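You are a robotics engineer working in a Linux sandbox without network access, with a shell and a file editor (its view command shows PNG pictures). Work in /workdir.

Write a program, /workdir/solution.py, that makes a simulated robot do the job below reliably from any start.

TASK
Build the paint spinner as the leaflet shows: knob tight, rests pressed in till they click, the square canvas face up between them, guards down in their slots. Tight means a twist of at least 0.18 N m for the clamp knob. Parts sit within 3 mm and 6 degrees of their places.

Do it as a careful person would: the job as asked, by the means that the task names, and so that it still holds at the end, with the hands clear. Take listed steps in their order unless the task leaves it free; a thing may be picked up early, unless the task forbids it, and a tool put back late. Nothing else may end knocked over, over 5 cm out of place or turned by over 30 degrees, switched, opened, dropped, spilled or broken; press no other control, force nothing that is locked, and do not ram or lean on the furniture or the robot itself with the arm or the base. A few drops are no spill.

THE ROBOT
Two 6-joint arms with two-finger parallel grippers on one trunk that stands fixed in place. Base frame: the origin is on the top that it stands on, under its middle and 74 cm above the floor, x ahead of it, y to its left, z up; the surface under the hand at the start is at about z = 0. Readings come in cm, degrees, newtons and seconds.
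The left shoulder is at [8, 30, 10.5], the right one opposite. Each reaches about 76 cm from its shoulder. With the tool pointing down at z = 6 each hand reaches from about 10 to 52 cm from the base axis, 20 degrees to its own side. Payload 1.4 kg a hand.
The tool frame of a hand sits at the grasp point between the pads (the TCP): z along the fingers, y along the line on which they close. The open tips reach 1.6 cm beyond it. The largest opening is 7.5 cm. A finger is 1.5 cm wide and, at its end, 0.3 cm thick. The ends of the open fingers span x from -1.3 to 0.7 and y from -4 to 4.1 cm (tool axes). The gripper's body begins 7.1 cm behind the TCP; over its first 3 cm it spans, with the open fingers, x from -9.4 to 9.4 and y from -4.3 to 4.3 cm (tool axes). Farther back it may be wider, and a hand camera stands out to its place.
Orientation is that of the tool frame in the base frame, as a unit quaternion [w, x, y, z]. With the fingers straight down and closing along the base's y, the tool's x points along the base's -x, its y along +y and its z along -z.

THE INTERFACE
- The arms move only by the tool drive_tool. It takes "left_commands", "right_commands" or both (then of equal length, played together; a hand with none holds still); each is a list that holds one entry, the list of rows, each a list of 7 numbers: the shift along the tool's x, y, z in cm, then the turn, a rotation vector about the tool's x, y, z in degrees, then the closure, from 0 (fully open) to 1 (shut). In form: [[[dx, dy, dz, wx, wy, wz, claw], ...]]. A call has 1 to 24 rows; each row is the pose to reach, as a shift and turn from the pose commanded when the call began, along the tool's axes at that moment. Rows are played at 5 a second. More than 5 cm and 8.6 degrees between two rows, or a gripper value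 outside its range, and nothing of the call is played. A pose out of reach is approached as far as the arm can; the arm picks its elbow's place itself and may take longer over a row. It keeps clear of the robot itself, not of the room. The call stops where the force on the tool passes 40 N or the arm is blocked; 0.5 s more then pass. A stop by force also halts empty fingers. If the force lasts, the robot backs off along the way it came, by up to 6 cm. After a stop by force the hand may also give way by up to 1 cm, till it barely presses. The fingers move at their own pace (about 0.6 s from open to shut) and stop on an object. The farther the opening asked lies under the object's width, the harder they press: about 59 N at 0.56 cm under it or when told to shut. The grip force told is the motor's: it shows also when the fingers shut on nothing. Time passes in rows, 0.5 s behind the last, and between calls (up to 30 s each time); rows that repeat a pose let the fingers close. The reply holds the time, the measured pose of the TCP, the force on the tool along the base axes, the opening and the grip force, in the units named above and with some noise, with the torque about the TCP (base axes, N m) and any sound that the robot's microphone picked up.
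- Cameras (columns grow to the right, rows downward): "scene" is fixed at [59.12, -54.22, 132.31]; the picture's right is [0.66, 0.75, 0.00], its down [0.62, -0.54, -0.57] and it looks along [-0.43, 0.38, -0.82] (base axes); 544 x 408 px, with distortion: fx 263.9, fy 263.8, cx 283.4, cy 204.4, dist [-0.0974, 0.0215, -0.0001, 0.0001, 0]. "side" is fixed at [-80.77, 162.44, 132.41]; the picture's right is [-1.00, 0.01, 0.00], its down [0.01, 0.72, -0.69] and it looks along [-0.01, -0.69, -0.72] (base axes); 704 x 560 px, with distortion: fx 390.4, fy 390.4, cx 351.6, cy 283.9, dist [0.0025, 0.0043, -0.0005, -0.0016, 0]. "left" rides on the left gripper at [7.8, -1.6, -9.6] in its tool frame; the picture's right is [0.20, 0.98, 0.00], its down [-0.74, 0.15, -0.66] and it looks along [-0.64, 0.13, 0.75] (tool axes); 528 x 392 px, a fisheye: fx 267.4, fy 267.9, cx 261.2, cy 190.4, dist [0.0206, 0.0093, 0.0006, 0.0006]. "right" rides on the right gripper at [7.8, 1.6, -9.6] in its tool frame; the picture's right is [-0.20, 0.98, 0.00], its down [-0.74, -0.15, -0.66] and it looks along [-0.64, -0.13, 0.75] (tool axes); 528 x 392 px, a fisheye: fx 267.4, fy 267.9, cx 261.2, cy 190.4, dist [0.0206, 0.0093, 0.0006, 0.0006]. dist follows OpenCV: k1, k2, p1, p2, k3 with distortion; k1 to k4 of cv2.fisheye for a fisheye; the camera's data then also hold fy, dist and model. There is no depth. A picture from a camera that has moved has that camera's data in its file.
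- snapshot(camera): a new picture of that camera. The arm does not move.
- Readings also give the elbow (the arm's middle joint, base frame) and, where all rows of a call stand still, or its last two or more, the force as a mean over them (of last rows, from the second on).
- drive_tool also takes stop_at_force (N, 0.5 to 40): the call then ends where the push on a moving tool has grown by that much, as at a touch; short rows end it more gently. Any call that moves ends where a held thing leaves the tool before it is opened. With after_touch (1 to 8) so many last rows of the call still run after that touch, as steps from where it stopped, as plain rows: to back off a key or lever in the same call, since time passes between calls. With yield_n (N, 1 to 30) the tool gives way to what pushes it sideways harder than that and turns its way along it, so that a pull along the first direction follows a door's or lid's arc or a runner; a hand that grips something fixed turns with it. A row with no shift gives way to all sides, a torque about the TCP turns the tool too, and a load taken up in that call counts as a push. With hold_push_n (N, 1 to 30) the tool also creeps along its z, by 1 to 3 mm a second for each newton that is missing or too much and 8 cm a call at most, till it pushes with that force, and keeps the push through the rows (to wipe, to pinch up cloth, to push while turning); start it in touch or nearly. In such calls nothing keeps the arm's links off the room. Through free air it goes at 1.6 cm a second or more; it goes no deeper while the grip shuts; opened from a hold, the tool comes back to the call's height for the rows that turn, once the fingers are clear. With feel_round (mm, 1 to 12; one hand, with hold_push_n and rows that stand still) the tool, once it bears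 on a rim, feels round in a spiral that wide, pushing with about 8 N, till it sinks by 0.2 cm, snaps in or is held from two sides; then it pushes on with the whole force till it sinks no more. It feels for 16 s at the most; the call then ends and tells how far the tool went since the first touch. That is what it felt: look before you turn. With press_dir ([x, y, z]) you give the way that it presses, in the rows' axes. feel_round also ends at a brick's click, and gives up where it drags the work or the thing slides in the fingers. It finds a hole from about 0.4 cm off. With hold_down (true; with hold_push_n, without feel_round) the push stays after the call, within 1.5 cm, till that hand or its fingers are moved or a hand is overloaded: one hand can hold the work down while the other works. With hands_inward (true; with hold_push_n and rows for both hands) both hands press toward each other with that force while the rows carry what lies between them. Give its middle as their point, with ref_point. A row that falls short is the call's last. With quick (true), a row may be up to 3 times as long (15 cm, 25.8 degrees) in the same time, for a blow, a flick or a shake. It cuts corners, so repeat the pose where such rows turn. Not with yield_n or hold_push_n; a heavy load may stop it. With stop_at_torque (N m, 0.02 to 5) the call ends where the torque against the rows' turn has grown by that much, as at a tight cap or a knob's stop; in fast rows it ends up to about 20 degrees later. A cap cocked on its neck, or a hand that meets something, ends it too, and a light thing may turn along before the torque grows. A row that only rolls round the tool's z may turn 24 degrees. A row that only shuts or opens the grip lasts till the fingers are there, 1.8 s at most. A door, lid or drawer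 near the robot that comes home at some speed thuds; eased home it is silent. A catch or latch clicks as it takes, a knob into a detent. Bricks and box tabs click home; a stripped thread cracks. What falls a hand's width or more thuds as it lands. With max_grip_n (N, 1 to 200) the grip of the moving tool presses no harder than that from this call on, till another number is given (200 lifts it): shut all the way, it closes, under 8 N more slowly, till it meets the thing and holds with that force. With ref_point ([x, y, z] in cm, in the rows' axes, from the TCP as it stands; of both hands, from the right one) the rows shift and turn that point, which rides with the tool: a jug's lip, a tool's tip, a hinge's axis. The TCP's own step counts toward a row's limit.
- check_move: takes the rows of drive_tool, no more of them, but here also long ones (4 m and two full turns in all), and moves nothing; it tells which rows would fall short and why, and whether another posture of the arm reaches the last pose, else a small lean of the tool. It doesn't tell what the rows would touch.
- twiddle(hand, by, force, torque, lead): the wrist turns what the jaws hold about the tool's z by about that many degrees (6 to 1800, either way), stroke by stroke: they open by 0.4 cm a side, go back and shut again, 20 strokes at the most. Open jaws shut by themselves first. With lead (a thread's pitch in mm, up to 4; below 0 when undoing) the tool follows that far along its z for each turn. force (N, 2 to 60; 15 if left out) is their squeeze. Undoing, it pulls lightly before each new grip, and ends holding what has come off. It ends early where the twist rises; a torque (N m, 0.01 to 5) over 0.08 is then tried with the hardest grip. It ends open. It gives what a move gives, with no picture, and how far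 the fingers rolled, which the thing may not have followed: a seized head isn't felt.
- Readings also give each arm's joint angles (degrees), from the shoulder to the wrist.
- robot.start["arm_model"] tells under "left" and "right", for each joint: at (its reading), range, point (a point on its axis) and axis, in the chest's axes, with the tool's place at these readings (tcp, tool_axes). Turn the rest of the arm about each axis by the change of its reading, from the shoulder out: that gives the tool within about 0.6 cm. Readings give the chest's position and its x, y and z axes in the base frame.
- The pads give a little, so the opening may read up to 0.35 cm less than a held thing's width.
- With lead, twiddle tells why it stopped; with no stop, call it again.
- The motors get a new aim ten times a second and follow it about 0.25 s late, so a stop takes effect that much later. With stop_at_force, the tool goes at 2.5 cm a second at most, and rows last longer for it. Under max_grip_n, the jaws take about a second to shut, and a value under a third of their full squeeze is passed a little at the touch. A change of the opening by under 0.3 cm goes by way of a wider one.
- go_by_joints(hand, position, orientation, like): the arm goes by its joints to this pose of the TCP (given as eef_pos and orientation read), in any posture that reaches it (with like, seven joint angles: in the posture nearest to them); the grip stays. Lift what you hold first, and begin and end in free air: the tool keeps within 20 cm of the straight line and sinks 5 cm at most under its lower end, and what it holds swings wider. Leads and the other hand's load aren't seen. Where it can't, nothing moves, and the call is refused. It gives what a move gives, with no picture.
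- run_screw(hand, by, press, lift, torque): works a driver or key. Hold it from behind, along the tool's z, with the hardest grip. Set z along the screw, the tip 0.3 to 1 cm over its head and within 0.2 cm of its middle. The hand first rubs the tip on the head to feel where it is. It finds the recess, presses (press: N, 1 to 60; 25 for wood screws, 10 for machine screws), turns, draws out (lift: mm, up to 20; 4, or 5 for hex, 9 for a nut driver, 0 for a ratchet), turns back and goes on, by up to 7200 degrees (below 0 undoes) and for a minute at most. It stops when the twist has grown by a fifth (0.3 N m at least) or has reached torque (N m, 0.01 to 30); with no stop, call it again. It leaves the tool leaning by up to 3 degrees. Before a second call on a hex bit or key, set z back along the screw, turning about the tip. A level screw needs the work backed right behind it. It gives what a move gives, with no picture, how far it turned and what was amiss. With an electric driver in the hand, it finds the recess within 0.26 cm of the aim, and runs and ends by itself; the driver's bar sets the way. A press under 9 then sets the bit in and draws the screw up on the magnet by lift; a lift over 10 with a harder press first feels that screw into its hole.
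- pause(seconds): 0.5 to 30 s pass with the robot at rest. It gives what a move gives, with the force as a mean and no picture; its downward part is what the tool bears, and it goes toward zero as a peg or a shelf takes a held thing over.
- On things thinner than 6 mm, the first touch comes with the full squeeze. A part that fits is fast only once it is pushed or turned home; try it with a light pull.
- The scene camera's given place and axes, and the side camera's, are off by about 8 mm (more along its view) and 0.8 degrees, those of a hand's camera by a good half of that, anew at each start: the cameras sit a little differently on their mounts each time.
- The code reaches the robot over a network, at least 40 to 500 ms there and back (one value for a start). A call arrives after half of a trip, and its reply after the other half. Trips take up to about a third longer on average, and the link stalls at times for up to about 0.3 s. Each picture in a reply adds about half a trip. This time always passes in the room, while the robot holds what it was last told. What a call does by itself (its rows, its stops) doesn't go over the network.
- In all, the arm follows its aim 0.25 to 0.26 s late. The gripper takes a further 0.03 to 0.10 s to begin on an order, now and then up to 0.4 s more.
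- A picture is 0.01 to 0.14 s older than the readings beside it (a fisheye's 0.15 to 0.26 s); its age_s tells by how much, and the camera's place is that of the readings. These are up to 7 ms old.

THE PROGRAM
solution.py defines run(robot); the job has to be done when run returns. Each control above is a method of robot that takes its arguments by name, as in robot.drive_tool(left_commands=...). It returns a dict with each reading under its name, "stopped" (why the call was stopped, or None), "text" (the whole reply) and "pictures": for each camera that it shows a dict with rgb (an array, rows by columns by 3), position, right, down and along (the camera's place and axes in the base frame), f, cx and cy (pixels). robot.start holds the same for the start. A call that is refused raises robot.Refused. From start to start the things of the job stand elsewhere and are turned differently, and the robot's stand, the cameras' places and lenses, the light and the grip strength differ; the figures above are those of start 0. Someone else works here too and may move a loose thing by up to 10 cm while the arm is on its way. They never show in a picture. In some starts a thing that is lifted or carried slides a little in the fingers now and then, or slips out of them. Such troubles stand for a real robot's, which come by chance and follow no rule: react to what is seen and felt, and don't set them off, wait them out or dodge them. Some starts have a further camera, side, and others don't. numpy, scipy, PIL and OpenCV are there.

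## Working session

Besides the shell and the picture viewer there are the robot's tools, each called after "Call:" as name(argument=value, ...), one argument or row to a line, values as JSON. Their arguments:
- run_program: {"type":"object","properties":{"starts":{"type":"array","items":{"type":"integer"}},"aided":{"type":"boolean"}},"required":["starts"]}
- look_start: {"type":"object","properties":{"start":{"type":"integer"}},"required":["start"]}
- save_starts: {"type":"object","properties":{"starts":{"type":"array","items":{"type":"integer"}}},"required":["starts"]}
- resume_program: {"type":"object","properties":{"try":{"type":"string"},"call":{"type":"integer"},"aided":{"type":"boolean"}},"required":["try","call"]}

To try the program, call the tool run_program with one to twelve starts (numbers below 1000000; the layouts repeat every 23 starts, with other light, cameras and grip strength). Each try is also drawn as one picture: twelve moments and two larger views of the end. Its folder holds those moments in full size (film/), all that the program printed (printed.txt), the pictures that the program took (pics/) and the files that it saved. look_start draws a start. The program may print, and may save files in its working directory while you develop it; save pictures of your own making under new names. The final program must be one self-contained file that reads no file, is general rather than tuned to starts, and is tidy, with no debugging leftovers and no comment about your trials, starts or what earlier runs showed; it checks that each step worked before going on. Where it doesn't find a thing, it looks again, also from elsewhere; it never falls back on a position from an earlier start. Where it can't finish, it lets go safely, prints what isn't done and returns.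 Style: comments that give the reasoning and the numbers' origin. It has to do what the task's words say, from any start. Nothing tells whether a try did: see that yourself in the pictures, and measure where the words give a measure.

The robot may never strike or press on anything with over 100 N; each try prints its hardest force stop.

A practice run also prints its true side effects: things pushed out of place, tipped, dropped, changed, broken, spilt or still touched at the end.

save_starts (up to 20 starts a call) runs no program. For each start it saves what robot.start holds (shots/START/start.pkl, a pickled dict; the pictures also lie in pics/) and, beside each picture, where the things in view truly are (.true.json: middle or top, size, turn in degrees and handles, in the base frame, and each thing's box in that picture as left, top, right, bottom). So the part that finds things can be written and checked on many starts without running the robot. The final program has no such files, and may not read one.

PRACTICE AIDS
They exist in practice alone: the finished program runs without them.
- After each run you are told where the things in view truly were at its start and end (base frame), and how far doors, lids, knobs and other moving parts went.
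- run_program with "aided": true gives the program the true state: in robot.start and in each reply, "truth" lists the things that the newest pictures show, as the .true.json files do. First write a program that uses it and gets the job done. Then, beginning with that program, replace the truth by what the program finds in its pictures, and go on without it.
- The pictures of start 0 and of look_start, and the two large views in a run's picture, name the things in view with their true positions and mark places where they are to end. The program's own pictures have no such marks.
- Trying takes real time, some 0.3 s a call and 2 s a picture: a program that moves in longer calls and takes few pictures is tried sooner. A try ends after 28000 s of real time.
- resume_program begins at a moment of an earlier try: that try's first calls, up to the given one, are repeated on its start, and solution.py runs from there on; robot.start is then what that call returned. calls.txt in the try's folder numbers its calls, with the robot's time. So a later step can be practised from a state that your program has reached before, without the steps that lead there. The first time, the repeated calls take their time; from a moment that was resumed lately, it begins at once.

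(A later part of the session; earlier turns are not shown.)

```bash
cd /workdir && sed -n 196,230p dev/src/10_geom.py && sed -n 1,60p dev/src/20_arm.py && cat dev/src/30_view.py
```

```text
    elbow = np.degrees(bend + np.arctan2(LINKS[3, 2], LINKS[3, 0]))
    return np.stack([swing, shoulder, elbow, np.degrees(pitch) + 180 - shoulder - elbow, sideways,
                     heading(rolled[..., :3, 0])], -1)


def sag(q):
    """How far gravity bends each joint beyond its reading: the moments of the links' weights (N m)
    times the joints' give (degrees to the N m), as fitted to hand-camera pictures."""
    upper, fore, wrist = np.radians(np.cumsum(q[..., 1:4], -1) - [0, 13.8, 0]).T
    moments = np.cumsum([1.6 * np.sin(wrist), 5.1 * np.sin(fore), 8.6 * np.sin(upper)], 0)[::-1].T
    return moments * [0.046, 0.04, 0.19] @ np.eye(3, 6, 1)


def room_in_joints(q):
    """Degrees left to the nearest joint stop; negative out of reach."""
    return np.nan_to_num(np.minimum(q - Q_MIN, Q_MAX - q).min(-1), nan=-99)


@functools.lru_cache(maxsize=None)
def hand_balls(hand, opening):
    """The hand as balls (x, y, z, radius) in the tool frame: the two wedge-shaped fingers (their outline
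    is FINGER_EDGES) at one or several openings, the gripper's body, the camera and the wrist."""
    balls = []
    for z in (1.42, 0.7, -0.2, -1.2, -2.4, -3.6, -4.9, -6.2):
        r = np.interp(z, [-7, -4.9, -1.2, 1.4], [1.3, 1.2, 0.4, 0.18])
        back = np.interp(z, [-7, 1.4], [-8.2, -0.75])
        for x in np.linspace(back + r, 0.58 - r, int((0.58 - back) / (0.7 + r)) + 1):
            balls += [(x, s * (width / 2 + r), z, r) for s, width in grid([-1, 1], np.unique(opening))]
    balls += [(x, y, -8.6, 1.6) for x, y in grid([-8, -5.6, -3.2, -0.8], [-2.8, 0, 2.8])]
    y = -1.6 * SIDE[hand]
    balls += [(7.9, y, -9.7, 2.3), (4.6, y / 2, -12.3, 1.5), (1.5, 0, -14, 1.5)]
    balls += [(-4.4, 0, -12, 3.4), (-4.4, 0, -16.6, 4.4)]
    return np.array(balls)


# ------------------------------------------------------------------ an arm

# What is wrong with an arm's readings, as one vector: six joint offsets, a shift of each
# link (the first moves the whole arm) and the shift and turn of the camera on its mount.
# The spreads follow the task's figures: 2 to 6 degrees at the hand, 4 mm at the camera.
OFFSETS, LINK_ERRORS, MOUNT_ERROR = slice(0, 6), slice(6, 24), slice(24, 30)
ERROR_SPREAD = np.r_[0.4, 0.4, 0.6, 3, 2.5, 3, 0.9, 0.9, 0.25, [0.12] * 15, 0.45, 0.3, 0.45, [0.3] * 3]
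# How far each joint trails its command by friction, in the direction that it last went.
FRICTION = np.array([0.1, 0.18, 0.15, 0.42, 0.45, 0.45])
# How far each joint gives way, in degrees to the N m, from its readings while the hand pushes.
GIVE = np.array([0.25, 0.26, 0.25, 2.1, 2.1, 2.1])
FULL_OPEN = 7.5
NO_LOAD = np.zeros((0, 4))


def camera_mount(hand):
    """The hand camera in the tool frame, as the task gives it (right, down, along)."""
    s = SIDE[hand]
    pose = shift([7.82, -1.62 * s, -9.6])
    axes = [[0.2029 * s, -0.7388, -0.6427], [0.9792, 0.153 * s, 0.1332 * s], [0, -0.6564, 0.7544]]
    pose[:3, :3] = Rotation.from_matrix(axes).as_matrix()
    return pose


class Arm:
    """Moves one arm by true poses: its readings are corrected by `errors`."""

    def __init__(self, robot, hand, solids):
        self.robot, self.hand, self.solids = robot, hand, solids
        self.other, self.coarse, self.own_margin = None, [None], 2.3
        self.errors = np.zeros(len(ERROR_SPREAD))
        self.colour_cast = np.zeros(2)
        self.foot = LINKS[0] * [1, 0, 0] + [0, SHOULDER_Y * SIDE[hand], 0]
        self.load = NO_LOAD
        self.is_busy = self.is_adrift = self.heard_click = False
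        self.opening = FULL_OPEN
        self.take_readings(robot.start)
        self.read_mount = inverse(chain(hand, self.q)[-1]) @ pose_of_picture(robot.start["pictures"][hand])
        self.command = self.aim = self.q
        self.last_way = np.zeros(6)
        self.droop = np.zeros(6)

    # Readings and model

    def take_readings(self, reply):
        self.reply = reply
        a, s = reply[self.hand + "_joint angles"], -SIDE[self.hand]
        rough = np.array([s * a[0], a[1], a[3], a[4], s * (a[5] - 90), s * a[6]])
        # The angles come rounded to 0.1 degree; the finer position makes up for that.
        tip = np.array(reply[self.hand + "_eef_pos"])
        self.q = solve(lambda q: np.r_[(q - rough) / 0.03, (chain(self.hand, q)[-1][:3, 3] - tip) / 0.01],
                       rough, 1)[0]
        self.width = reply[self.hand + "_grip_width"]
        self.force = np.array(reply.get(self.hand + "_mean force", reply[self.hand + "_wrist_force"]))
        self.torque = np.array(reply[self.hand + "_wrist_torque"])
        self.heard_click |= "snap" in reply["text"] or "click" in reply["text"]

    def frames(self, q, errors=None):
        e = self.errors if errors is None else errors
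        return chain(self.hand, q + e[OFFSETS] + sag(q), e[LINK_ERRORS].reshape(6, 3))
# ---------------------------------------------------------------- pictures

def pose_of_picture(picture):
    pose = shift(picture["position"])
    axes = np.array([picture["right"], picture["down"], picture["along"]]).T
    pose[:3, :3] = Rotation.from_matrix(axes).as_matrix()
    return pose


def sample(image, pixels):
    """Image values at a rows-by-columns array of fractional pixels."""
    p = pixels.astype(np.float32)
    return cv2.remap(image, p[..., 0], p[..., 1], cv2.INTER_LINEAR, borderMode=cv2.BORDER_CONSTANT)


class View:
    """A fisheye picture from a hand, and the true pose of the camera that took it."""

    def __init__(self, picture, arm, q):
        self.rgb, self.arm, self.q, self.width = picture["rgb"], arm, q, arm.width
        self.focal = np.array([picture["f"], picture["fy"]])
        self.centre = np.array([picture["cx"], picture["cy"]])
        self.lens = np.r_[np.array(picture["dist"])[::-1], 1]
        self.smooth = cv2.GaussianBlur(self.rgb.astype(np.uint16) * 64, (0, 0), 0.6)
        self.update_pose()

    def update_pose(self):
        self.pose = self.arm.tool(self.q) @ self.arm.mount()
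        self.clear = self.clear_of_hand(self.width)
        # How far (cm) the camera may be from that pose: what the calibration leaves.
        self.doubt = 0.15

    @property
    def eye(self):
        return self.pose[:3, 3]

    def pixels(self, points, pose=None):
        p = place(inverse(self.pose if pose is None else pose), points)
        r = np.hypot(p[..., 0], p[..., 1]) + 1e-9
        angle = np.arctan2(r, p[..., 2])
        return p[..., :2] * (angle * np.polyval(self.lens, angle ** 2) / r)[..., None] * self.focal + self.centre

    def rays(self, pixels):
        m = (np.asarray(pixels, float) - self.centre) / self.focal
        angle = bent = norm(m) + 1e-9
        for _ in range(5):
            angle = bent / np.polyval(self.lens, angle ** 2)
        local = np.concatenate([m * (np.sin(angle) / bent)[..., None], np.cos(angle)[..., None]], -1)
        return local @ self.pose[:3, :3].T

    def at_height(self, pixels, z):
        rays = self.rays(pixels)
        return self.eye + rays * ((z - self.eye[2]) / np.minimum(rays[..., 2], -0.02))[..., None]

    def clear_of_hand(self, opening):
        """1 where the picture shows neither its black corners nor the hand itself."""
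        clear = np.zeros(self.rgb.shape[:2], np.uint8)
        cv2.circle(clear, tuple(int(c) for c in self.centre), int(1.1 * self.focal[0]), 1, -1)
        mount, y = self.arm.mount(), opening / 2
        # Cross-sections of a finger: z, x of its back edge, thickness.
        cuts = [(1.6, -0.75, 0.33), (-1.25, -3.1, 0.8), (-5.2, -6.5, 2.6), (-7.3, -7, 2.6)]
        shapes = [np.array([(x, s * (y + t), z) for z, back, thick in pair
                            for x, t in ((0.58, 0), (0.58, thick), (back, 0), (back, 0.3))])
                  for s in (-1, 1) for pair in zip(cuts, cuts[1:])]
        shapes.append(grid([0.6, -3], np.linspace(-5, 5, 9), [-6.3, -12]))
        for corners in shapes:
            hull = cv2.convexHull(np.round(self.pixels(corners, mount)).astype(np.int32))
            cv2.fillConvexPoly(clear, hull, 0)
        return cv2.erode(clear, np.ones((5, 5), np.uint8), borderValue=0)

    def shows(self, points, pose=None):
        p = np.round(self.pixels(points, pose)).astype(int)
        rows, columns = self.clear.shape
        return self.clear[np.clip(p[..., 1], 0, rows - 1), np.clip(p[..., 0], 0, columns - 1)] > 0

    def likeness(self, tint, colours):
        logs = np.log(colours + 8)
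        r, b = (logs[..., k] - logs[..., 1] - cast for k, cast in zip((0, 2), self.arm.colour_cast))
        return TINTS[tint](r, b, colours[..., 1])

    def plan(self, image, frame, half, scale):
        """`image` laid out on the x-y plane of `frame`, `scale` px to the cm, rows along x."""
        axis = np.arange(-half, half, 1 / scale)
        coarse = np.linspace(axis[0], axis[-1], 41)
        pixels = self.pixels(place(frame, grid(coarse, coarse, [0]))).reshape(41, 41, 2).astype(np.float32)
        index = grid(*[np.linspace(0, 40, len(axis))] * 2).T.reshape(2, len(axis), -1)
        pixels = np.stack([ndimage.map_coordinates(pixels[..., k], index, order=1) for k in (0, 1)], -1)
        return sample(image, pixels), sample(self.clear, pixels) > 0


# ------------------------------------------------------------- calibration

# The straight edges of the right hand's fingers that its camera sees in outline, triangulated
# from pictures at several openings: two ends (tool frame, fingers shut), which finger, and on
# which side (in y) the air is. The left hand is the mirror image.
FINGER_EDGES = [
    ((0.57, -0.38, 1.00), (0.60, -0.75, -1.25), -1, -1), ((0.60, -0.75, -1.25), (0.57, -2.34, -4.97), -1, -1),
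    ((0.57, -2.34, -4.97), (0.40, -2.51, -7.15), -1, -1), ((0.51, 0.40, 1.06), (0.54, 0.79, -1.21), 1, 1),
    ((0.54, 0.79, -1.21), (0.55, 2.58, -5.50), 1, 1), ((0.55, 2.58, -5.50), (0.49, 2.58, -6.45), 1, 1),
    ((0.51, -0.06, 1.60), (-0.71, 0.02, 1.34), -1, 1), ((-0.71, 0.02, 1.34), (-5.34, -0.25, -3.86), -1, 1),
    ((0.51, 0.06, 1.60), (-0.71, -0.02, 1.34), 1, -1), ((-0.71, -0.02, 1.34), (-5.34, 0.25, -3.86), 1, -1)]

# The spinner base in its own frame (origin on the bench under the pin), measured from pictures.
TRAY_Z, SEAT_Z, PIN_TOP = 1.3, 2.5, 5.5
BASE_HALF, POST_INNER, POST_TOP, SLOT_AT = 12.8, 10.1, 7.5, 11.8
# The paint marks printed on its tray, as the leaflet also shows them: x, y and area.
MARKS = np.array([
    (10.87, -3.58, 0.59), (8.62, 1.97, 1.09), (8.74, -1.47, 0.10), (8.13, -4.33, 0.10), (5.69, 7.01, 1.16),
    (6.40, -5.43, 0.42), (6.51, -2.91, 0.12), (4.54, 0.23, 0.42), (3.85, -1.03, 0.13), (3.02, 5.37, 0.11),
    (3.01, -5.80, 0.12), (2.74, -10.31, 0.41), (0.15, 6.36, 1.05), (-0.84, -5.93, 2.39), (-2.79, 4.98, 0.25),
    (-2.92, -7.05, 0.24), (-4.21, -11.41, 0.42), (-4.85, -9.70, 0.17), (-7.57, -5.16, 0.09),
    (-9.11, 4.47, 0.12), (-11.51, 7.20, 0.52)])
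MARK_POINTS = np.c_[MARKS[:, :2], np.full(len(MARKS), TRAY_Z)]


def measure_fingers(view):
    """Where the camera sits relative to the open fingers, from their dark outline.
    Returns the mount's error and a matrix that weighs deviations from it, or None."""
    mirror = np.array([1, -SIDE[view.arm.hand], 1])
    points, along, air = [], [], []
    for a, b, finger, side in FINGER_EDGES:
        a, b = np.array(a), np.array(b)
        for share in np.linspace(0.15, 0.82, int(2 * norm(b - a)) + 2):
            points.append(mirror * (a + share * (b - a) + [0, finger * view.width / 2, 0]))
            along.append(mirror * (b - a))
            air.append(side * mirror[1])
    points, air, nominal = np.array(points), np.array(air), camera_mount(view.arm.hand)
    tangents = unit(view.pixels(points + 0.01 * np.array(along), nominal) - view.pixels(points, nominal))
    normals = np.c_[tangents[:, 1], -tangents[:, 0]] * air[:, None]
    grey = view.rgb.astype(np.float32).mean(2)
    soft = cv2.GaussianBlur(np.log(grey + 10), (0, 0), 2)
    shifts = grid(*[np.arange(-1.5, 1.51, 0.15)] * 3)
    tried = view.pixels(points, nominal @ shift(shifts))
    contrast = np.minimum(sample(soft, tried + 3 * normals) - sample(soft, tried - 3 * normals), 0.6)
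    error = np.r_[shifts[contrast.sum(1).argmax()], 0, 0, 0]
    for reach in (8, 5, 3, 2):
        at, steps = view.pixels(points, nominal @ twist(error)), np.arange(-reach, reach + 0.01, 0.2)
        profile = sample(grey, at[:, None] + steps[:, None] * normals[:, None])
        found = at + normals * steps[ndimage.gaussian_filter1d(profile, 4, order=1).argmax(1), None]

        def misses(e):
            return ((view.pixels(points, nominal @ twist(e)) - found) * normals).sum(1)

        fit = least_squares(lambda e: np.r_[misses(e), 0.3 * e / ERROR_SPREAD[MOUNT_ERROR]], error,
                            loss="cauchy", f_scale=reach / 4)
        error = fit.x
    if np.mean(np.abs(misses(error)) < 0.8) < 0.75:
        return None
    # The outline itself is known to about 0.3 mm and 0.15 degree.
    spread = 0.25 * inverse(fit.jac.T @ fit.jac) + np.diag([0.03] * 3 + [0.15] * 3) ** 2
    return error, inverse(np.linalg.cholesky(spread))


def measure_colour_cast(views, base):
    """How far a camera's colours are off, from the bench's wood in front of and beside the base."""
    points = place(base, grid(np.arange(-32, 12), np.arange(-40, 40), [0]))
    colours = np.vstack([sample(view.rgb, view.pixels(points)[None])[0, view.shows(points)] for view in views])
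    logs = np.log(colours[(colours.max(1) < 245) & (colours[:, 1] > 110)] + 8.0)
    offsets, cast = logs[:, [0, 2]] - logs[:, [1]] - WOOD, np.zeros(2)
    for radius in (0.3, 0.14, 0.1, 0.07):
        cast = np.median(offsets[norm(offsets - cast) < radius], 0)
    return cast


def find_spots(view, frame, half, scale):
    """Bright spots on a blue-grey ground about the origin of `frame`: places (base frame) and areas."""
    plan, shown = view.plan(view.rgb, frame, half, scale)
    ground = cv2.medianBlur(plan, int(2.1 * scale) * 2 + 1).astype(np.float32)
    excess = cv2.GaussianBlur((plan - ground).max(2), (0, 0), 0.8)
    spoilt = ~shown | (plan.sum(2) < 0.6 * ground.sum(2)) | (ground[..., 2] < ground[..., 0])
    labels = ndimage.label(excess > 15)[0]
    spots = []
    for number, box in enumerate(ndimage.find_objects(labels), 1):
        box = tuple(slice(max(s.start - 4, 0), s.stop + 4) for s in box)
        inside = labels[box] == number
        peak = excess[box][inside].max()
        if peak < 25 or max(inside.shape) > 4 * scale or spoilt[box][ndimage.binary_dilation(inside, iterations=3)].any():
            continue
        weight = np.clip((excess[box] / peak - 0.3) / 0.4, 0, 1) * inside
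        middle = (np.array(ndimage.center_of_mass(weight)) + [box[0].start, box[1].start]) / scale - half
        spots.append([*place(frame, np.r_[middle, 0]), weight.sum() / scale ** 2])
    spots = np.reshape(spots, (-1, 4))
    return spots[:, :3], spots[:, 3]


def guess_base(view):
    """The rough pose of the base, from any two spots that could be two of its larger marks."""
    ahead = view.at_height([view.centre[0], 90], TRAY_Z)
    spots, areas = find_spots(view, shift(ahead), 30, 9)
    best, best_score = None, 5.5
    for i, j in itertools.combinations(np.flatnonzero(MARKS[:, 2] > 0.55), 2):
        span = MARK_POINTS[j] - MARK_POINTS[i]
        like = [np.flatnonzero(np.abs(np.log(areas / MARKS[k, 2])) < 0.6) for k in (i, j)]
        for a, b in itertools.product(*like):
            if abs(norm(spots[b] - spots[a]) / norm(span) - 1) < 0.12:
                pose = (upright((spots[a] + spots[b]) / 2, heading(spots[b] - spots[a]) - heading(span))
                        @ shift(-(MARK_POINTS[i] + MARK_POINTS[j]) / 2))
                gaps = norm(place(pose, MARK_POINTS)[:, None] - spots).min(1)
                score = np.exp(-(gaps / 0.6) ** 2).sum()
                if score > best_score:
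                    best, best_score = pose, score
    return best


class Sighting:
    """The base as one picture shows it: its pose in the camera's frame, and how sure that is."""

    def __init__(self, view, seen, information, marks):
        self.view, self.seen, self.information, self.marks = view, seen, information, marks


def sight_base(view, base, slack=(0.2, 0.3), least=4):
    """Fits the marks to the spots in a picture. `slack` is how far (cm, degrees) the base may
    seem off `base`. Returns None unless at least `least` marks fit to a pixel."""
    seen, taken = inverse(view.pose) @ base, view.pose
    prior, error = np.repeat(slack, 3), np.zeros(6)
    for gate in (0.8, 0.5, 0.3) if slack[0] > 0.5 else (0.55,):
        view.pose = base @ inverse(seen @ twist(error))
        spots, areas = find_spots(view, base @ shift(TRAY_Z * UP), 13, 13)
        pixels, view.pose = view.pixels(spots), taken
        if len(spots) < least:
            return None
        gaps = norm(place(base, MARK_POINTS)[:, None] - spots)
        nearest = gaps.argmin(1)
        # A mark that is partly hidden has the wrong area, and its middle would mislead.
        used = (gaps.min(1) < gate) & (np.abs(areas[nearest] - MARKS[:, 2]) < 0.13 + 0.17 * MARKS[:, 2])

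        def misses(e):
            return view.pixels(MARK_POINTS[used], inverse(seen @ twist(e))) - pixels[nearest[used]]

        while True:
            if used.sum() < min(least, 6):
                return None
            error, information = solve(lambda e: np.r_[misses(e).ravel() / 0.25, e / prior], error)
            off = norm(misses(error))
            if off.max() < 0.8:
                break
            used[np.flatnonzero(used)[off.argmax()]] = False
    if used.sum() < least:
        return None
    return Sighting(view, seen @ twist(error), information - np.diag(0.99 / prior ** 2), used.sum())


def calibrate(arm, fingers, sightings, base, base_is_known):
    """Sets the arm's errors so that all its sightings show the base in one place; returns that
    place. The first arm to be calibrated settles where the base is, and the second goes by it."""
    q = np.array([s.view.q for s in sightings])
    # Gear play and the age of a picture leave about 0.7 mm and 0.15 degree that no model explains.
    play = np.diag([0.07] * 3 + [0.15] * 3) ** 2
    weights = [inverse(np.linalg.cholesky(inverse(s.information) + play)) for s in sightings]

    def moved_base(x):
        return base @ upright([x[-3], x[-2], 0], x[-1])

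    def residuals(x):
        errors = x[:-3]
        expected = inverse(arm.frames(q, errors)[-1] @ arm.mount(errors)) @ moved_base(x)
        misses = [w @ untwist(inverse(s.seen) @ e) for w, s, e in zip(weights, sightings, expected)]
        return np.concatenate(misses + [errors / ERROR_SPREAD, fingers[1] @ (errors[MOUNT_ERROR] - fingers[0]),
                                        x[-3:] / (0.001 if base_is_known else 20)])

    x = solve(residuals, np.r_[arm.errors, 0, 0, 0], 3)[0]
    arm.errors = x[:-3]
    return moved_base(x)
```

```bash
cd /workdir && cat dev/src/50_bench.py
```

```text
# ------------------------------------------------------------ looking round

class Thing:
    """One part, and how well its pictures fitted."""
    numbers = itertools.count(100)

    def __init__(self, kind, pose, score):
        self.kind, self.pose, self.score = kind, pose, score
        self.name = f"{kind.name} {next(self.numbers)}"
        self.is_sure = self.is_built_in = False
        self.bad_grasps = []

    @property
    def middle(self):
        return place(self.pose, self.kind.middle)


class Bench:
    """What is known of the bench, its walls and the things on it, and how to learn more."""

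    def __init__(self, robot):
        self.robot = robot
        # Until the bench has been looked over, all that is lower than the guards counts as
        # taken, and the walls as standing just beyond where the hands start.
        self.solids = {
            "bench": Solid.spanning([-200, -200, -50], [200, 200, 0]),
            "unseen": Solid.spanning([14, -200, 0], [200, 200, 14.5]),
            "camera mast": Solid.spanning([-3.5, -3.5, 0], [3.5, 3.5, 90], shift(5 * UP) @ turn(1, -18)),
            "camera mast's foot": Solid(shift(5 * UP), [5.5, 5.5, 5], True),
            "leaflets": Solid.spanning([53, -200, 0], [200, 200, 200])}
        self.left, self.right = self.arms = [Arm(robot, hand, self.solids) for hand in SIDE]
        self.left.other, self.right.other = self.right, self.left
        self.set_wall(self.right.tool()[1, 3] - 9)
        self.views, self.base, self.fingers = [], None, {}
        self.things, self.mistaken = [], []
        self.sightings = {arm: [] for arm in self.arms}
        self.rng = np.random.default_rng(1)

    def set_wall(self, y):
        self.wall_y = y
        self.solids["side wall"] = Solid.spanning([-200, -300, 0], [200, y, 200])

    def look(self, arm):
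        self.views.append(arm.look())
        return self.views[-1]

    def raise_hands(self):
        """Straight up first, since a hand may start between two guards. The wrist's stop
        allows that height only with the tool leaning outward."""
        for arm in self.arms:
            tool = arm.tool()
            toward = heading(tool[:3, 3] - arm.foot)
            arm.straight(shift([*tool[:2, 3], 21]) @ hand_down(heading(-tool[:3, 0]), 24, toward), 1.5)
            arm.travel(self.parking(arm))

    def parking(self, arm):
        """Folded up over its own shoulder and turned aside, as far as the wall allows."""
        swing = 25 if arm is self.left else -np.clip(1.8 * (arm.foot[1] - self.wall_y - 14), 0, 45)
        return np.array([swing, -25, 90, 80, 0, 0.0])

    def park(self, arm):
        """Folds an arm up. If the other one bars its way, that goes first."""
        if np.abs(arm.aim - self.parking(arm)).max() > 3 and not arm.is_busy:
            way = arm.find_way(self.parking(arm), None, 2.5) or arm.find_way(self.parking(arm), None, 1.2, 150)
            if not way and not arm.other.is_busy:
                arm.other.travel(self.parking(arm.other))
            arm.travel(self.parking(arm), way=way)

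    def go(self, arm, q, opening=None, rest=0, then=()):
        """Travels to a posture. The other arm gives way first, if it is near that or the ones to follow."""
        if arm.is_adrift:
            arm.accept_position()
        if arm.other.gap_to(*arm.balls(np.array([q, *then]))).min() < 3:
            self.park(arm.other)
        way = arm.find_way(q, opening, 2.5)
        if not way:
            self.park(arm.other)
        arm.travel(q, opening, rest, way)

    def measure_hand(self, arm):
        for lean in (0, -25, 25):
            if lean:
                arm.travel(self.parking(arm) + [0, 0, 0, -15, 0, lean])
            self.fingers[arm] = measure_fingers(self.look(arm))
            if self.fingers[arm]:
                arm.errors[MOUNT_ERROR] = self.fingers[arm][0]
                return
        raise Trouble(f"the {arm.hand} camera does not show its fingers")

    def viewpoints(self, arm, count=5000):
        """Random postures that are well clear of everything and look down, with their cameras."""
        q = self.rng.uniform([-100, -35, 25, 35, -50, -114], [100, 55, 125, 86, 50, 114], (count, 6))
        cameras = arm.tool(q) @ arm.mount()
        good = place(cameras, [0, -0.4, 0.9])[:, 2] - cameras[:, 2, 3] < -0.65
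        q, cameras = q[good], cameras[good]
        good = (arm.clearance(q, 0.5) > 2.5) & (arm.tool(q)[:, 2, 3] > 11)
        return q[good], cameras[good]

    @staticmethod
    def sharpness(view, cameras, points):
        """Pixels to the cm on level ground, in the foreshortened direction; 0 where not shown."""
        sight = cameras[..., None, :3, 3] - points
        return view.shows(points, cameras) * view.focal[0] * sight[..., 2] / norm(sight) ** 2

    def look_over(self, arm, points, wanted):
        """Takes the picture that best covers `points`, each weighed by `wanted`."""
        q, cameras = self.viewpoints(arm)
        sharp = self.sharpness(self.narrow_view[arm], cameras, points)
        gain = np.clip((sharp - 4) / 3, 0, 1) @ wanted / (1 + np.abs(q - arm.q).max(1) / 300)
        arm.travel(q[gain.argmax()], 0.5, 2)
        return self.look(arm)

    def find_base(self, arm):
        points = grid([32, 38, 44], np.arange(-34, 10, 4), [TRAY_Z])
        wanted = np.ones(len(points))
        for _ in range(8):
            view = self.look_over(arm, points, wanted)
            guess = guess_base(view)
            sighting = guess is not None and sight_base(view, guess, (3, 5), 9)
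            if sighting:
                self.sightings[arm].append(sighting)
                return flattened(view.pose @ sighting.seen)
            wanted[view.shows(points)] *= 0.4
        raise Trouble("the spinner base is not to be seen")

    def calibrate_arm(self, arm):
        """Looks at the base from seven postures, as unlike each other as can be."""
        is_known, sightings = self.base is not None, self.sightings[arm]
        if not is_known:
            self.base = self.find_base(arm)
        taken = [arm.q]
        for _ in range(14):
            q, cameras = self.viewpoints(arm, 12000)
            good = (self.sharpness(self.narrow_view[arm], cameras, place(self.base, MARK_POINTS)) - 3).clip(0, 3).sum(1)
            q = q[good >= min(0.85 * good.max(), np.sort(good)[-25])]
            unlike = norm((q[:, None] - taken) * [2, 1, 1, 1.5, 1.5, 0.7]).min(1)
            taken.append(q[(unlike - 0.15 * np.abs(q - arm.q).max(1)).argmax()])
            arm.travel(taken[-1], 0.5, 3)
            view = self.look(arm)
            guess = self.base if len(sightings) >= 3 else guess_base(view)
            sighting = guess is not None and sight_base(view, guess, (3, 5), 8)
            if sighting:
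                sightings.append(sighting)
                self.base = calibrate(arm, self.fingers[arm], sightings, self.base, is_known)
            if len(sightings) == 7:
                break
        if len(sightings) < 4:
            raise Trouble(f"the {arm.hand} camera does not make out the base")
        for view in self.views:
            view.update_pose()
        arm.colour_cast = measure_colour_cast([s.view for s in sightings], self.base)

    def get_ready(self):
        self.raise_hands()
        self.narrow_view = {}
        for arm in (self.right, self.left):
            self.measure_hand(arm)
            self.narrow_view[arm] = View(self.robot.start["pictures"][arm.hand], arm, arm.q)
            self.narrow_view[arm].clear = self.narrow_view[arm].clear_of_hand(0.5)

    # The room

    def find_wall(self):
        """The side wall is no nearer than the bench's wood has been seen to go."""
        ys = np.arange(self.wall_y + 8, -130, -1.0)
        wood = plan_of(self.views, "wood", np.arange(0, 55.0), ys, 0)[0]
        is_bench = ndimage.maximum_filter1d((wood > 0.6).sum(0) >= 10, 3, origin=-1)
        self.set_wall(min(self.wall_y, ys[is_bench.argmin()] + 1.5))

    def find_leaflets(self):
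        """Leaflets lean back by about 30 degrees wherever the far side of the bench shows no wood.
        Their feet are in one line, where the wood gives way to paper, 18 cm before the wall."""
        xs, ys = np.arange(44, 66, 0.5), np.arange(self.wall_y, 90, 1.0)
        wood, seen = plan_of(self.views, "wood", xs, ys, 0, self.screens())
        paper = plan_of(self.views, "white", xs, ys, 0, self.screens())[0]
        is_bare = ~ndimage.binary_opening((wood[xs > 58] > 0.5).mean(0) < 0.4, np.ones(10))
        evidence = ((wood - paper) * seen)[:, ~is_bare].sum(1)
        foot = min(xs[np.cumsum(evidence + 1).argmax()], 58)
        del self.solids["leaflets"]
        self.solids["back wall"] = Solid.spanning([foot + 17, -200, 0], [200, 200, 200])
        for number, (run,) in enumerate(ndimage.find_objects(ndimage.label(~is_bare)[0])):
            self.solids[f"leaflet {number}"] = Solid.spanning(
                [0, ys[run][0] - 2, -1], [25, ys[run][-1] + 2, 32], shift([foot - 0.5, 0, 0]) @ turn(1, 25))

    def add_base(self):
        solids = self.solids
        solids["tray"] = Solid.spanning([-BASE_HALF, -BASE_HALF, 0], [BASE_HALF, BASE_HALF, TRAY_Z], self.base)
        solids["seat"] = Solid(self.base @ shift(UP), [1.5, 1.5, SEAT_Z - 1.15], True)
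        solids["pin"] = Solid(self.base @ shift(PIN_TOP / 2 * UP), [0.5, 0.5, PIN_TOP / 2], True)
        for side in range(4):
            frame = self.base @ turn(2, 90 * side)
            solids[f"rim {side}"] = Solid.spanning([11, -BASE_HALF, 0], [BASE_HALF, BASE_HALF, 2.7], frame)
            solids[f"post {side}"] = Solid.spanning([POST_INNER, POST_INNER, 0], [BASE_HALF, BASE_HALF, POST_TOP], frame)

    def move_base(self, base):
        """The base has been shifted, and with it all that is built onto it."""
        note('BASE MOVED', untwist(inverse(self.base) @ base))
        base = flattened(base)
        for thing in [thing for thing in self.things if thing.is_built_in]:
            self.put(thing, base @ inverse(self.base) @ thing.pose)
        self.base = base
        self.add_base()

    def screens(self, but="nothing"):
        """The solids that are large enough to hide a part from a camera."""
        names = ("guard", "canvas", "stand", "post", "rim", "hub", "camera mast")
        return [solid for name, solid in self.solids.items() if name.startswith(names) and not name.startswith(but)]

    def cover(self, arm, count, near=None):
        """Takes pictures of the bench, or of the part of it `near` some places, till all of it has been seen twice."""
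        for _ in range(count):
            points = grid(np.arange(4, 60, 3), np.arange(self.wall_y - 5, 42, 3), [0.5])
            times = np.zeros(len(points))
            for view in self.views:
                is_hidden = np.any([solid.hides(view.eye, points) for solid in self.screens()], 0)
                times += ramp(self.sharpness(view, view.pose, points), 4, 7) * np.where(is_hidden, 0.25, 1)
            wanted = np.clip(2 - times, 0, 2) ** 2 * (norm(points - arm.foot) < norm(points - arm.other.foot) + 8)
            if near is not None:
                wanted *= cdist(points[:, :2], near[:, :2]).min(1) < 13
            if wanted.sum() < (40 if near is None else 8):
                break
            self.park(arm.other)
            self.look_over(arm, points, wanted)
            self.find_wall()

    def survey(self):
        self.get_ready()
        for arm in (self.right, self.left):
            self.park(arm.other)
            self.calibrate_arm(arm)
            self.add_base()
            self.find_wall()
            self.cover(arm, 10 if arm is self.right else 7)
        self.take_stock()

    def take_stock(self):
        for kind in KINDS:
            self.recognise(kind)
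        self.find_leaflets()
        self.add_supports()
        # What else lies about, such as another kit's parts, is flat and is only to be flown over.
        del self.solids["unseen"]
        self.solids["clutter"] = Solid.spanning([-200, -200, -50], [200, 200, 2.2])

    def add_supports(self):
        """The guards' stand and the canvas's block are mostly hidden, but go with what they carry."""
        guards = self.loose(GUARD)
        if len(guards) == GUARD.count or guards and "stand" not in self.solids:
            middle = np.mean([guard.middle for guard in guards], 0)
            self.solids["stand"] = Solid(upright([*middle[:2], 2], heading(guards[0].pose[:3, 0])), [6.3, 7.7, 2])
        for canvas in self.loose(CANVAS):
            self.solids["pedestal"] = Solid(shift([*canvas.middle[:2], 1.6]), [3.1, 3.1, 1.6], True)

    # The parts

    def loose(self, kind):
        return [thing for thing in self.things if thing.kind is kind and not thing.is_built_in]

    def built(self, *kinds):
        return [thing for kind in kinds for thing in self.things if thing.kind is kind and thing.is_built_in]

    def put(self, thing, pose):
        """Notes where a thing is; with None, that it is no longer there."""
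        for name in [name for name in self.solids if name.startswith(thing.name)]:
            del self.solids[name]
        self.things = [other for other in self.things if other is not thing]
        if pose is not None:
            kind, thing.pose = thing.kind, pose
            self.things.append(thing)
            # A guard has round corners and play along its slot, so a finger may brush past its end.
            half = kind.size / 2 - [0.6 * (kind is GUARD and thing.is_built_in), 0, 0]
            self.solids[thing.name] = Solid(pose @ shift(kind.middle), half, kind.is_round)
            for radius, low, high in kind.pins:
                self.solids[f"{thing.name} {low}"] = Solid(
                    pose @ shift((low + high) / 2 * UP), [radius, radius, (high - low) / 2], True)

    def ground_under(self, point):
        """The height of what a small part over this point would stand on."""
        supports = [solid for name, solid in self.solids.items() if name.startswith(("board", "tray")) or " arm" in name]
        return max([0] + [round(2 * solid.half[2], 1) for solid in supports
                          if solid.distance(np.r_[point[:2], 0.6]) < 0])

    def best_fit(self, kind, pose, views, reaches):
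        """Fits a part standing upright. A round one that fits badly so is tried leaning and lying too."""
        screens, fits = self.screens(kind.name), []
        levels = kind.levels if len(kind.levels) == 1 else {0, self.ground_under(pose[:3, 3]) or 1.2}
        for level, along in grid(sorted(levels), np.arange(-2.4, 2.5, 0.6) if kind is GUARD else [0]):
            start = shift((level - pose[2, 3]) * UP) @ pose @ shift([along, 0, 0])
            fitted, score = fit_part(kind, start, views, [1, 1, 0.02, 0.05, 0.05, 5], reaches, screens)
            hovers = kind.is_round and abs(level - self.ground_under(fitted[:3, 3])) > 0.5
            fits.append((fitted, score - 0.15 * hovers - 0.05 * (level == 1.2 and not kind.is_round)))
        pose, score = max(fits, key=lambda fit: fit[1])
        if kind.is_round and 0.2 < score < 0.8:
            slants = (45, 90) if kind.reversible else (40, 90, 180)
            axes = {tuple(np.round(hand_down(0, 180 - slant, yaw)[:3, 2], 3) + 0) for slant, yaw in grid(slants, range(0, 360, 45))}
            for axis in sorted(axes):
                start = kind.resting(pose[:3, 3], np.array(axis), 0.3 * pose[2, 3])
                fit = fit_part(kind, start, views, [0.7, 0.7, 0.7, 20, 20, 1], reaches, screens)
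                if fit[1] > score + 0.06 and place(fit[0], kind.middle)[2] > kind.middle[2] - 0.2:
                    fits.append(fit)
        pose, score = max(fits, key=lambda fit: fit[1])
        return kind.turned_over(pose) if kind.reversible and tilt(pose) > 90 else pose, score

    def views_of(self, kind, pose):
        """The pictures at hand that would show a part at this pose, best first."""
        face = place(pose, kind.pieces[0].mean(0) * UP)
        views = [view for view in self.views if view.shows(face)
                 and not any(solid.hides(view.eye, face) for solid in self.screens(kind.name))]
        return sorted(views, key=lambda view: norm(view.eye - face) / (0.2 + view.shows(place(pose, kind.pieces[0])).mean()))

    def recognise(self, kind):
        """Picks the parts of a kind that are still missing out of the pictures at hand."""
        missing = kind.count - sum(thing.kind is kind for thing in self.things)
        if not missing:
            return
        taken = [self.solids[thing.name] for thing in self.things if thing.kind.tint == kind.tint]
        taken += [Solid(shift(point), [1.2, 1.2, 1], True) for other, point in self.mistaken if other is kind]
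        found = []
        for pose in likely_places(kind, self.views, (-2, self.wall_y - 2), (66, 46), missing + (9 if kind is SPACER else 3),
                                  self.screens(kind.name), taken):
            found.append(Thing(kind, *self.best_fit(kind, pose, self.views_of(kind, pose)[:5], (5, 3, 2))))
            if sum(thing.score > 0.8 for thing in found) >= missing:
                break
        for thing in sorted(found, key=lambda thing: -thing.score):
            is_new = all(norm(thing.middle - other.middle) > 1.5 for other in self.things if other.kind is kind)
            if missing and is_new and thing.score > 0.35:
                thing.is_sure = thing.score > 0.78 and tilt(thing.pose) < 5
                self.put(thing, thing.pose)
                missing -= 1
        note(kind.name, *['%.2f%s' % (t.score, '*' * (t in self.things)) for t in found])

    def camera_postures(self, arm, point, near, far, ignore=(), count=5000):
        """Random free postures whose camera has `point` in the open part of its picture."""
        draw = self.rng.uniform
        tools = hand_down(draw(-180, 180, count), draw(0, 75, count), draw(-180, 180, count))
        cameras = tools @ arm.mount()
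        in_picture = unit(np.c_[draw(-0.45, 0.45, count), draw(-0.45, -0.3, count), np.ones(count)])
        rays = (cameras[:, :3, :3] @ in_picture[..., None])[..., 0]
        eyes = point - rays * draw(near, far, (count, 1))
        tools[:, :3, 3] = eyes - cameras[:, :3, 3]
        q = arm.joints_for(tools)
        good = np.flatnonzero(room_in_joints(q) > 3)[:900]
        if len(good):
            good = good[arm.clearance(q[good], 0.5, ignore=ignore) > 2.5]
        return q[good], eyes[good]

    def look_closely(self, thing, count):
        """Close pictures of a thing from unlike sides. From straight above, the ceiling light would glare on it."""
        kind, views = thing.kind, []
        arm = min(self.arms, key=lambda arm: norm(thing.middle - arm.foot) + 15 * SIDE[arm.hand])
        q, eyes = self.camera_postures(arm, thing.middle, 13 + kind.size[0] / 2, 30, ["other arm"])
        corners = place(thing.pose, kind.balls()[:, :3])
        cost = norm(eyes - thing.middle) / 5 + np.abs(unit(eyes - thing.middle)[:, 2] - 0.75) * 6
        cost += [10 * np.any([solid.hides(eye, corners) for solid in self.screens(kind.name)], 0).mean() for eye in eyes]
        for _ in range(count if len(q) else 0):
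            best = (cost + np.abs(q - arm.q).max(1) / 150).argmin()
            cost += 3 * (unit(eyes - thing.middle) @ unit(eyes[best] - thing.middle)).clip(0) ** 2
            self.go(arm, q[best], 0.5, 3)
            views.append(self.look(arm))
        return views

    def inspect(self, thing):
        """Three close pictures settle what a thing is and how it lies."""
        kind, views = thing.kind, self.look_closely(thing, 3)
        start = upright(thing.middle * [1, 1, 0], heading(thing.pose[:3, 0]))
        pose, thing.score = self.best_fit(kind, start, views, (12, 8, 5, 3, 2))
        thing.is_sure = thing.score > 0.6
        self.put(thing, pose if thing.is_sure else None)
        if not thing.is_sure:
            self.mistaken.append((kind, thing.middle))
        note('inspect', thing.name, thing.score, place(pose, kind.middle), tilt(pose))

    def look_again(self, near=None):
        """Takes stock anew, of the whole bench or `near` some places. Older pictures no longer count."""
        self.views, self.mistaken = [], []
        for arm in (self.right, self.left):
            self.cover(arm, 10 if near is None else 4, near)
        for thing in [thing for thing in self.things if not thing.is_built_in]:
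            views = self.views_of(thing.kind, thing.pose)
            if len(views) > 1 and norm(views[1].eye - thing.middle) < 40:
                self.put(thing, None)
        for kind in KINDS:
            self.recognise(kind)
        self.add_supports()

    def find(self, kind):
        """A loose part of this kind whose place is sure. One that is missing is looked for in the
        pictures at hand, then twice more all over the bench."""
        for search in range(7):
            for thing in sorted(self.loose(kind), key=lambda thing: (not thing.is_sure, -thing.score)):
                if not thing.is_sure:
                    self.inspect(thing)
                if thing.is_sure:
                    return thing
            if search in (2, 4):
                self.look_again()
            else:
                self.recognise(kind)
        raise Trouble(f"no {kind.name} is to be seen")
```

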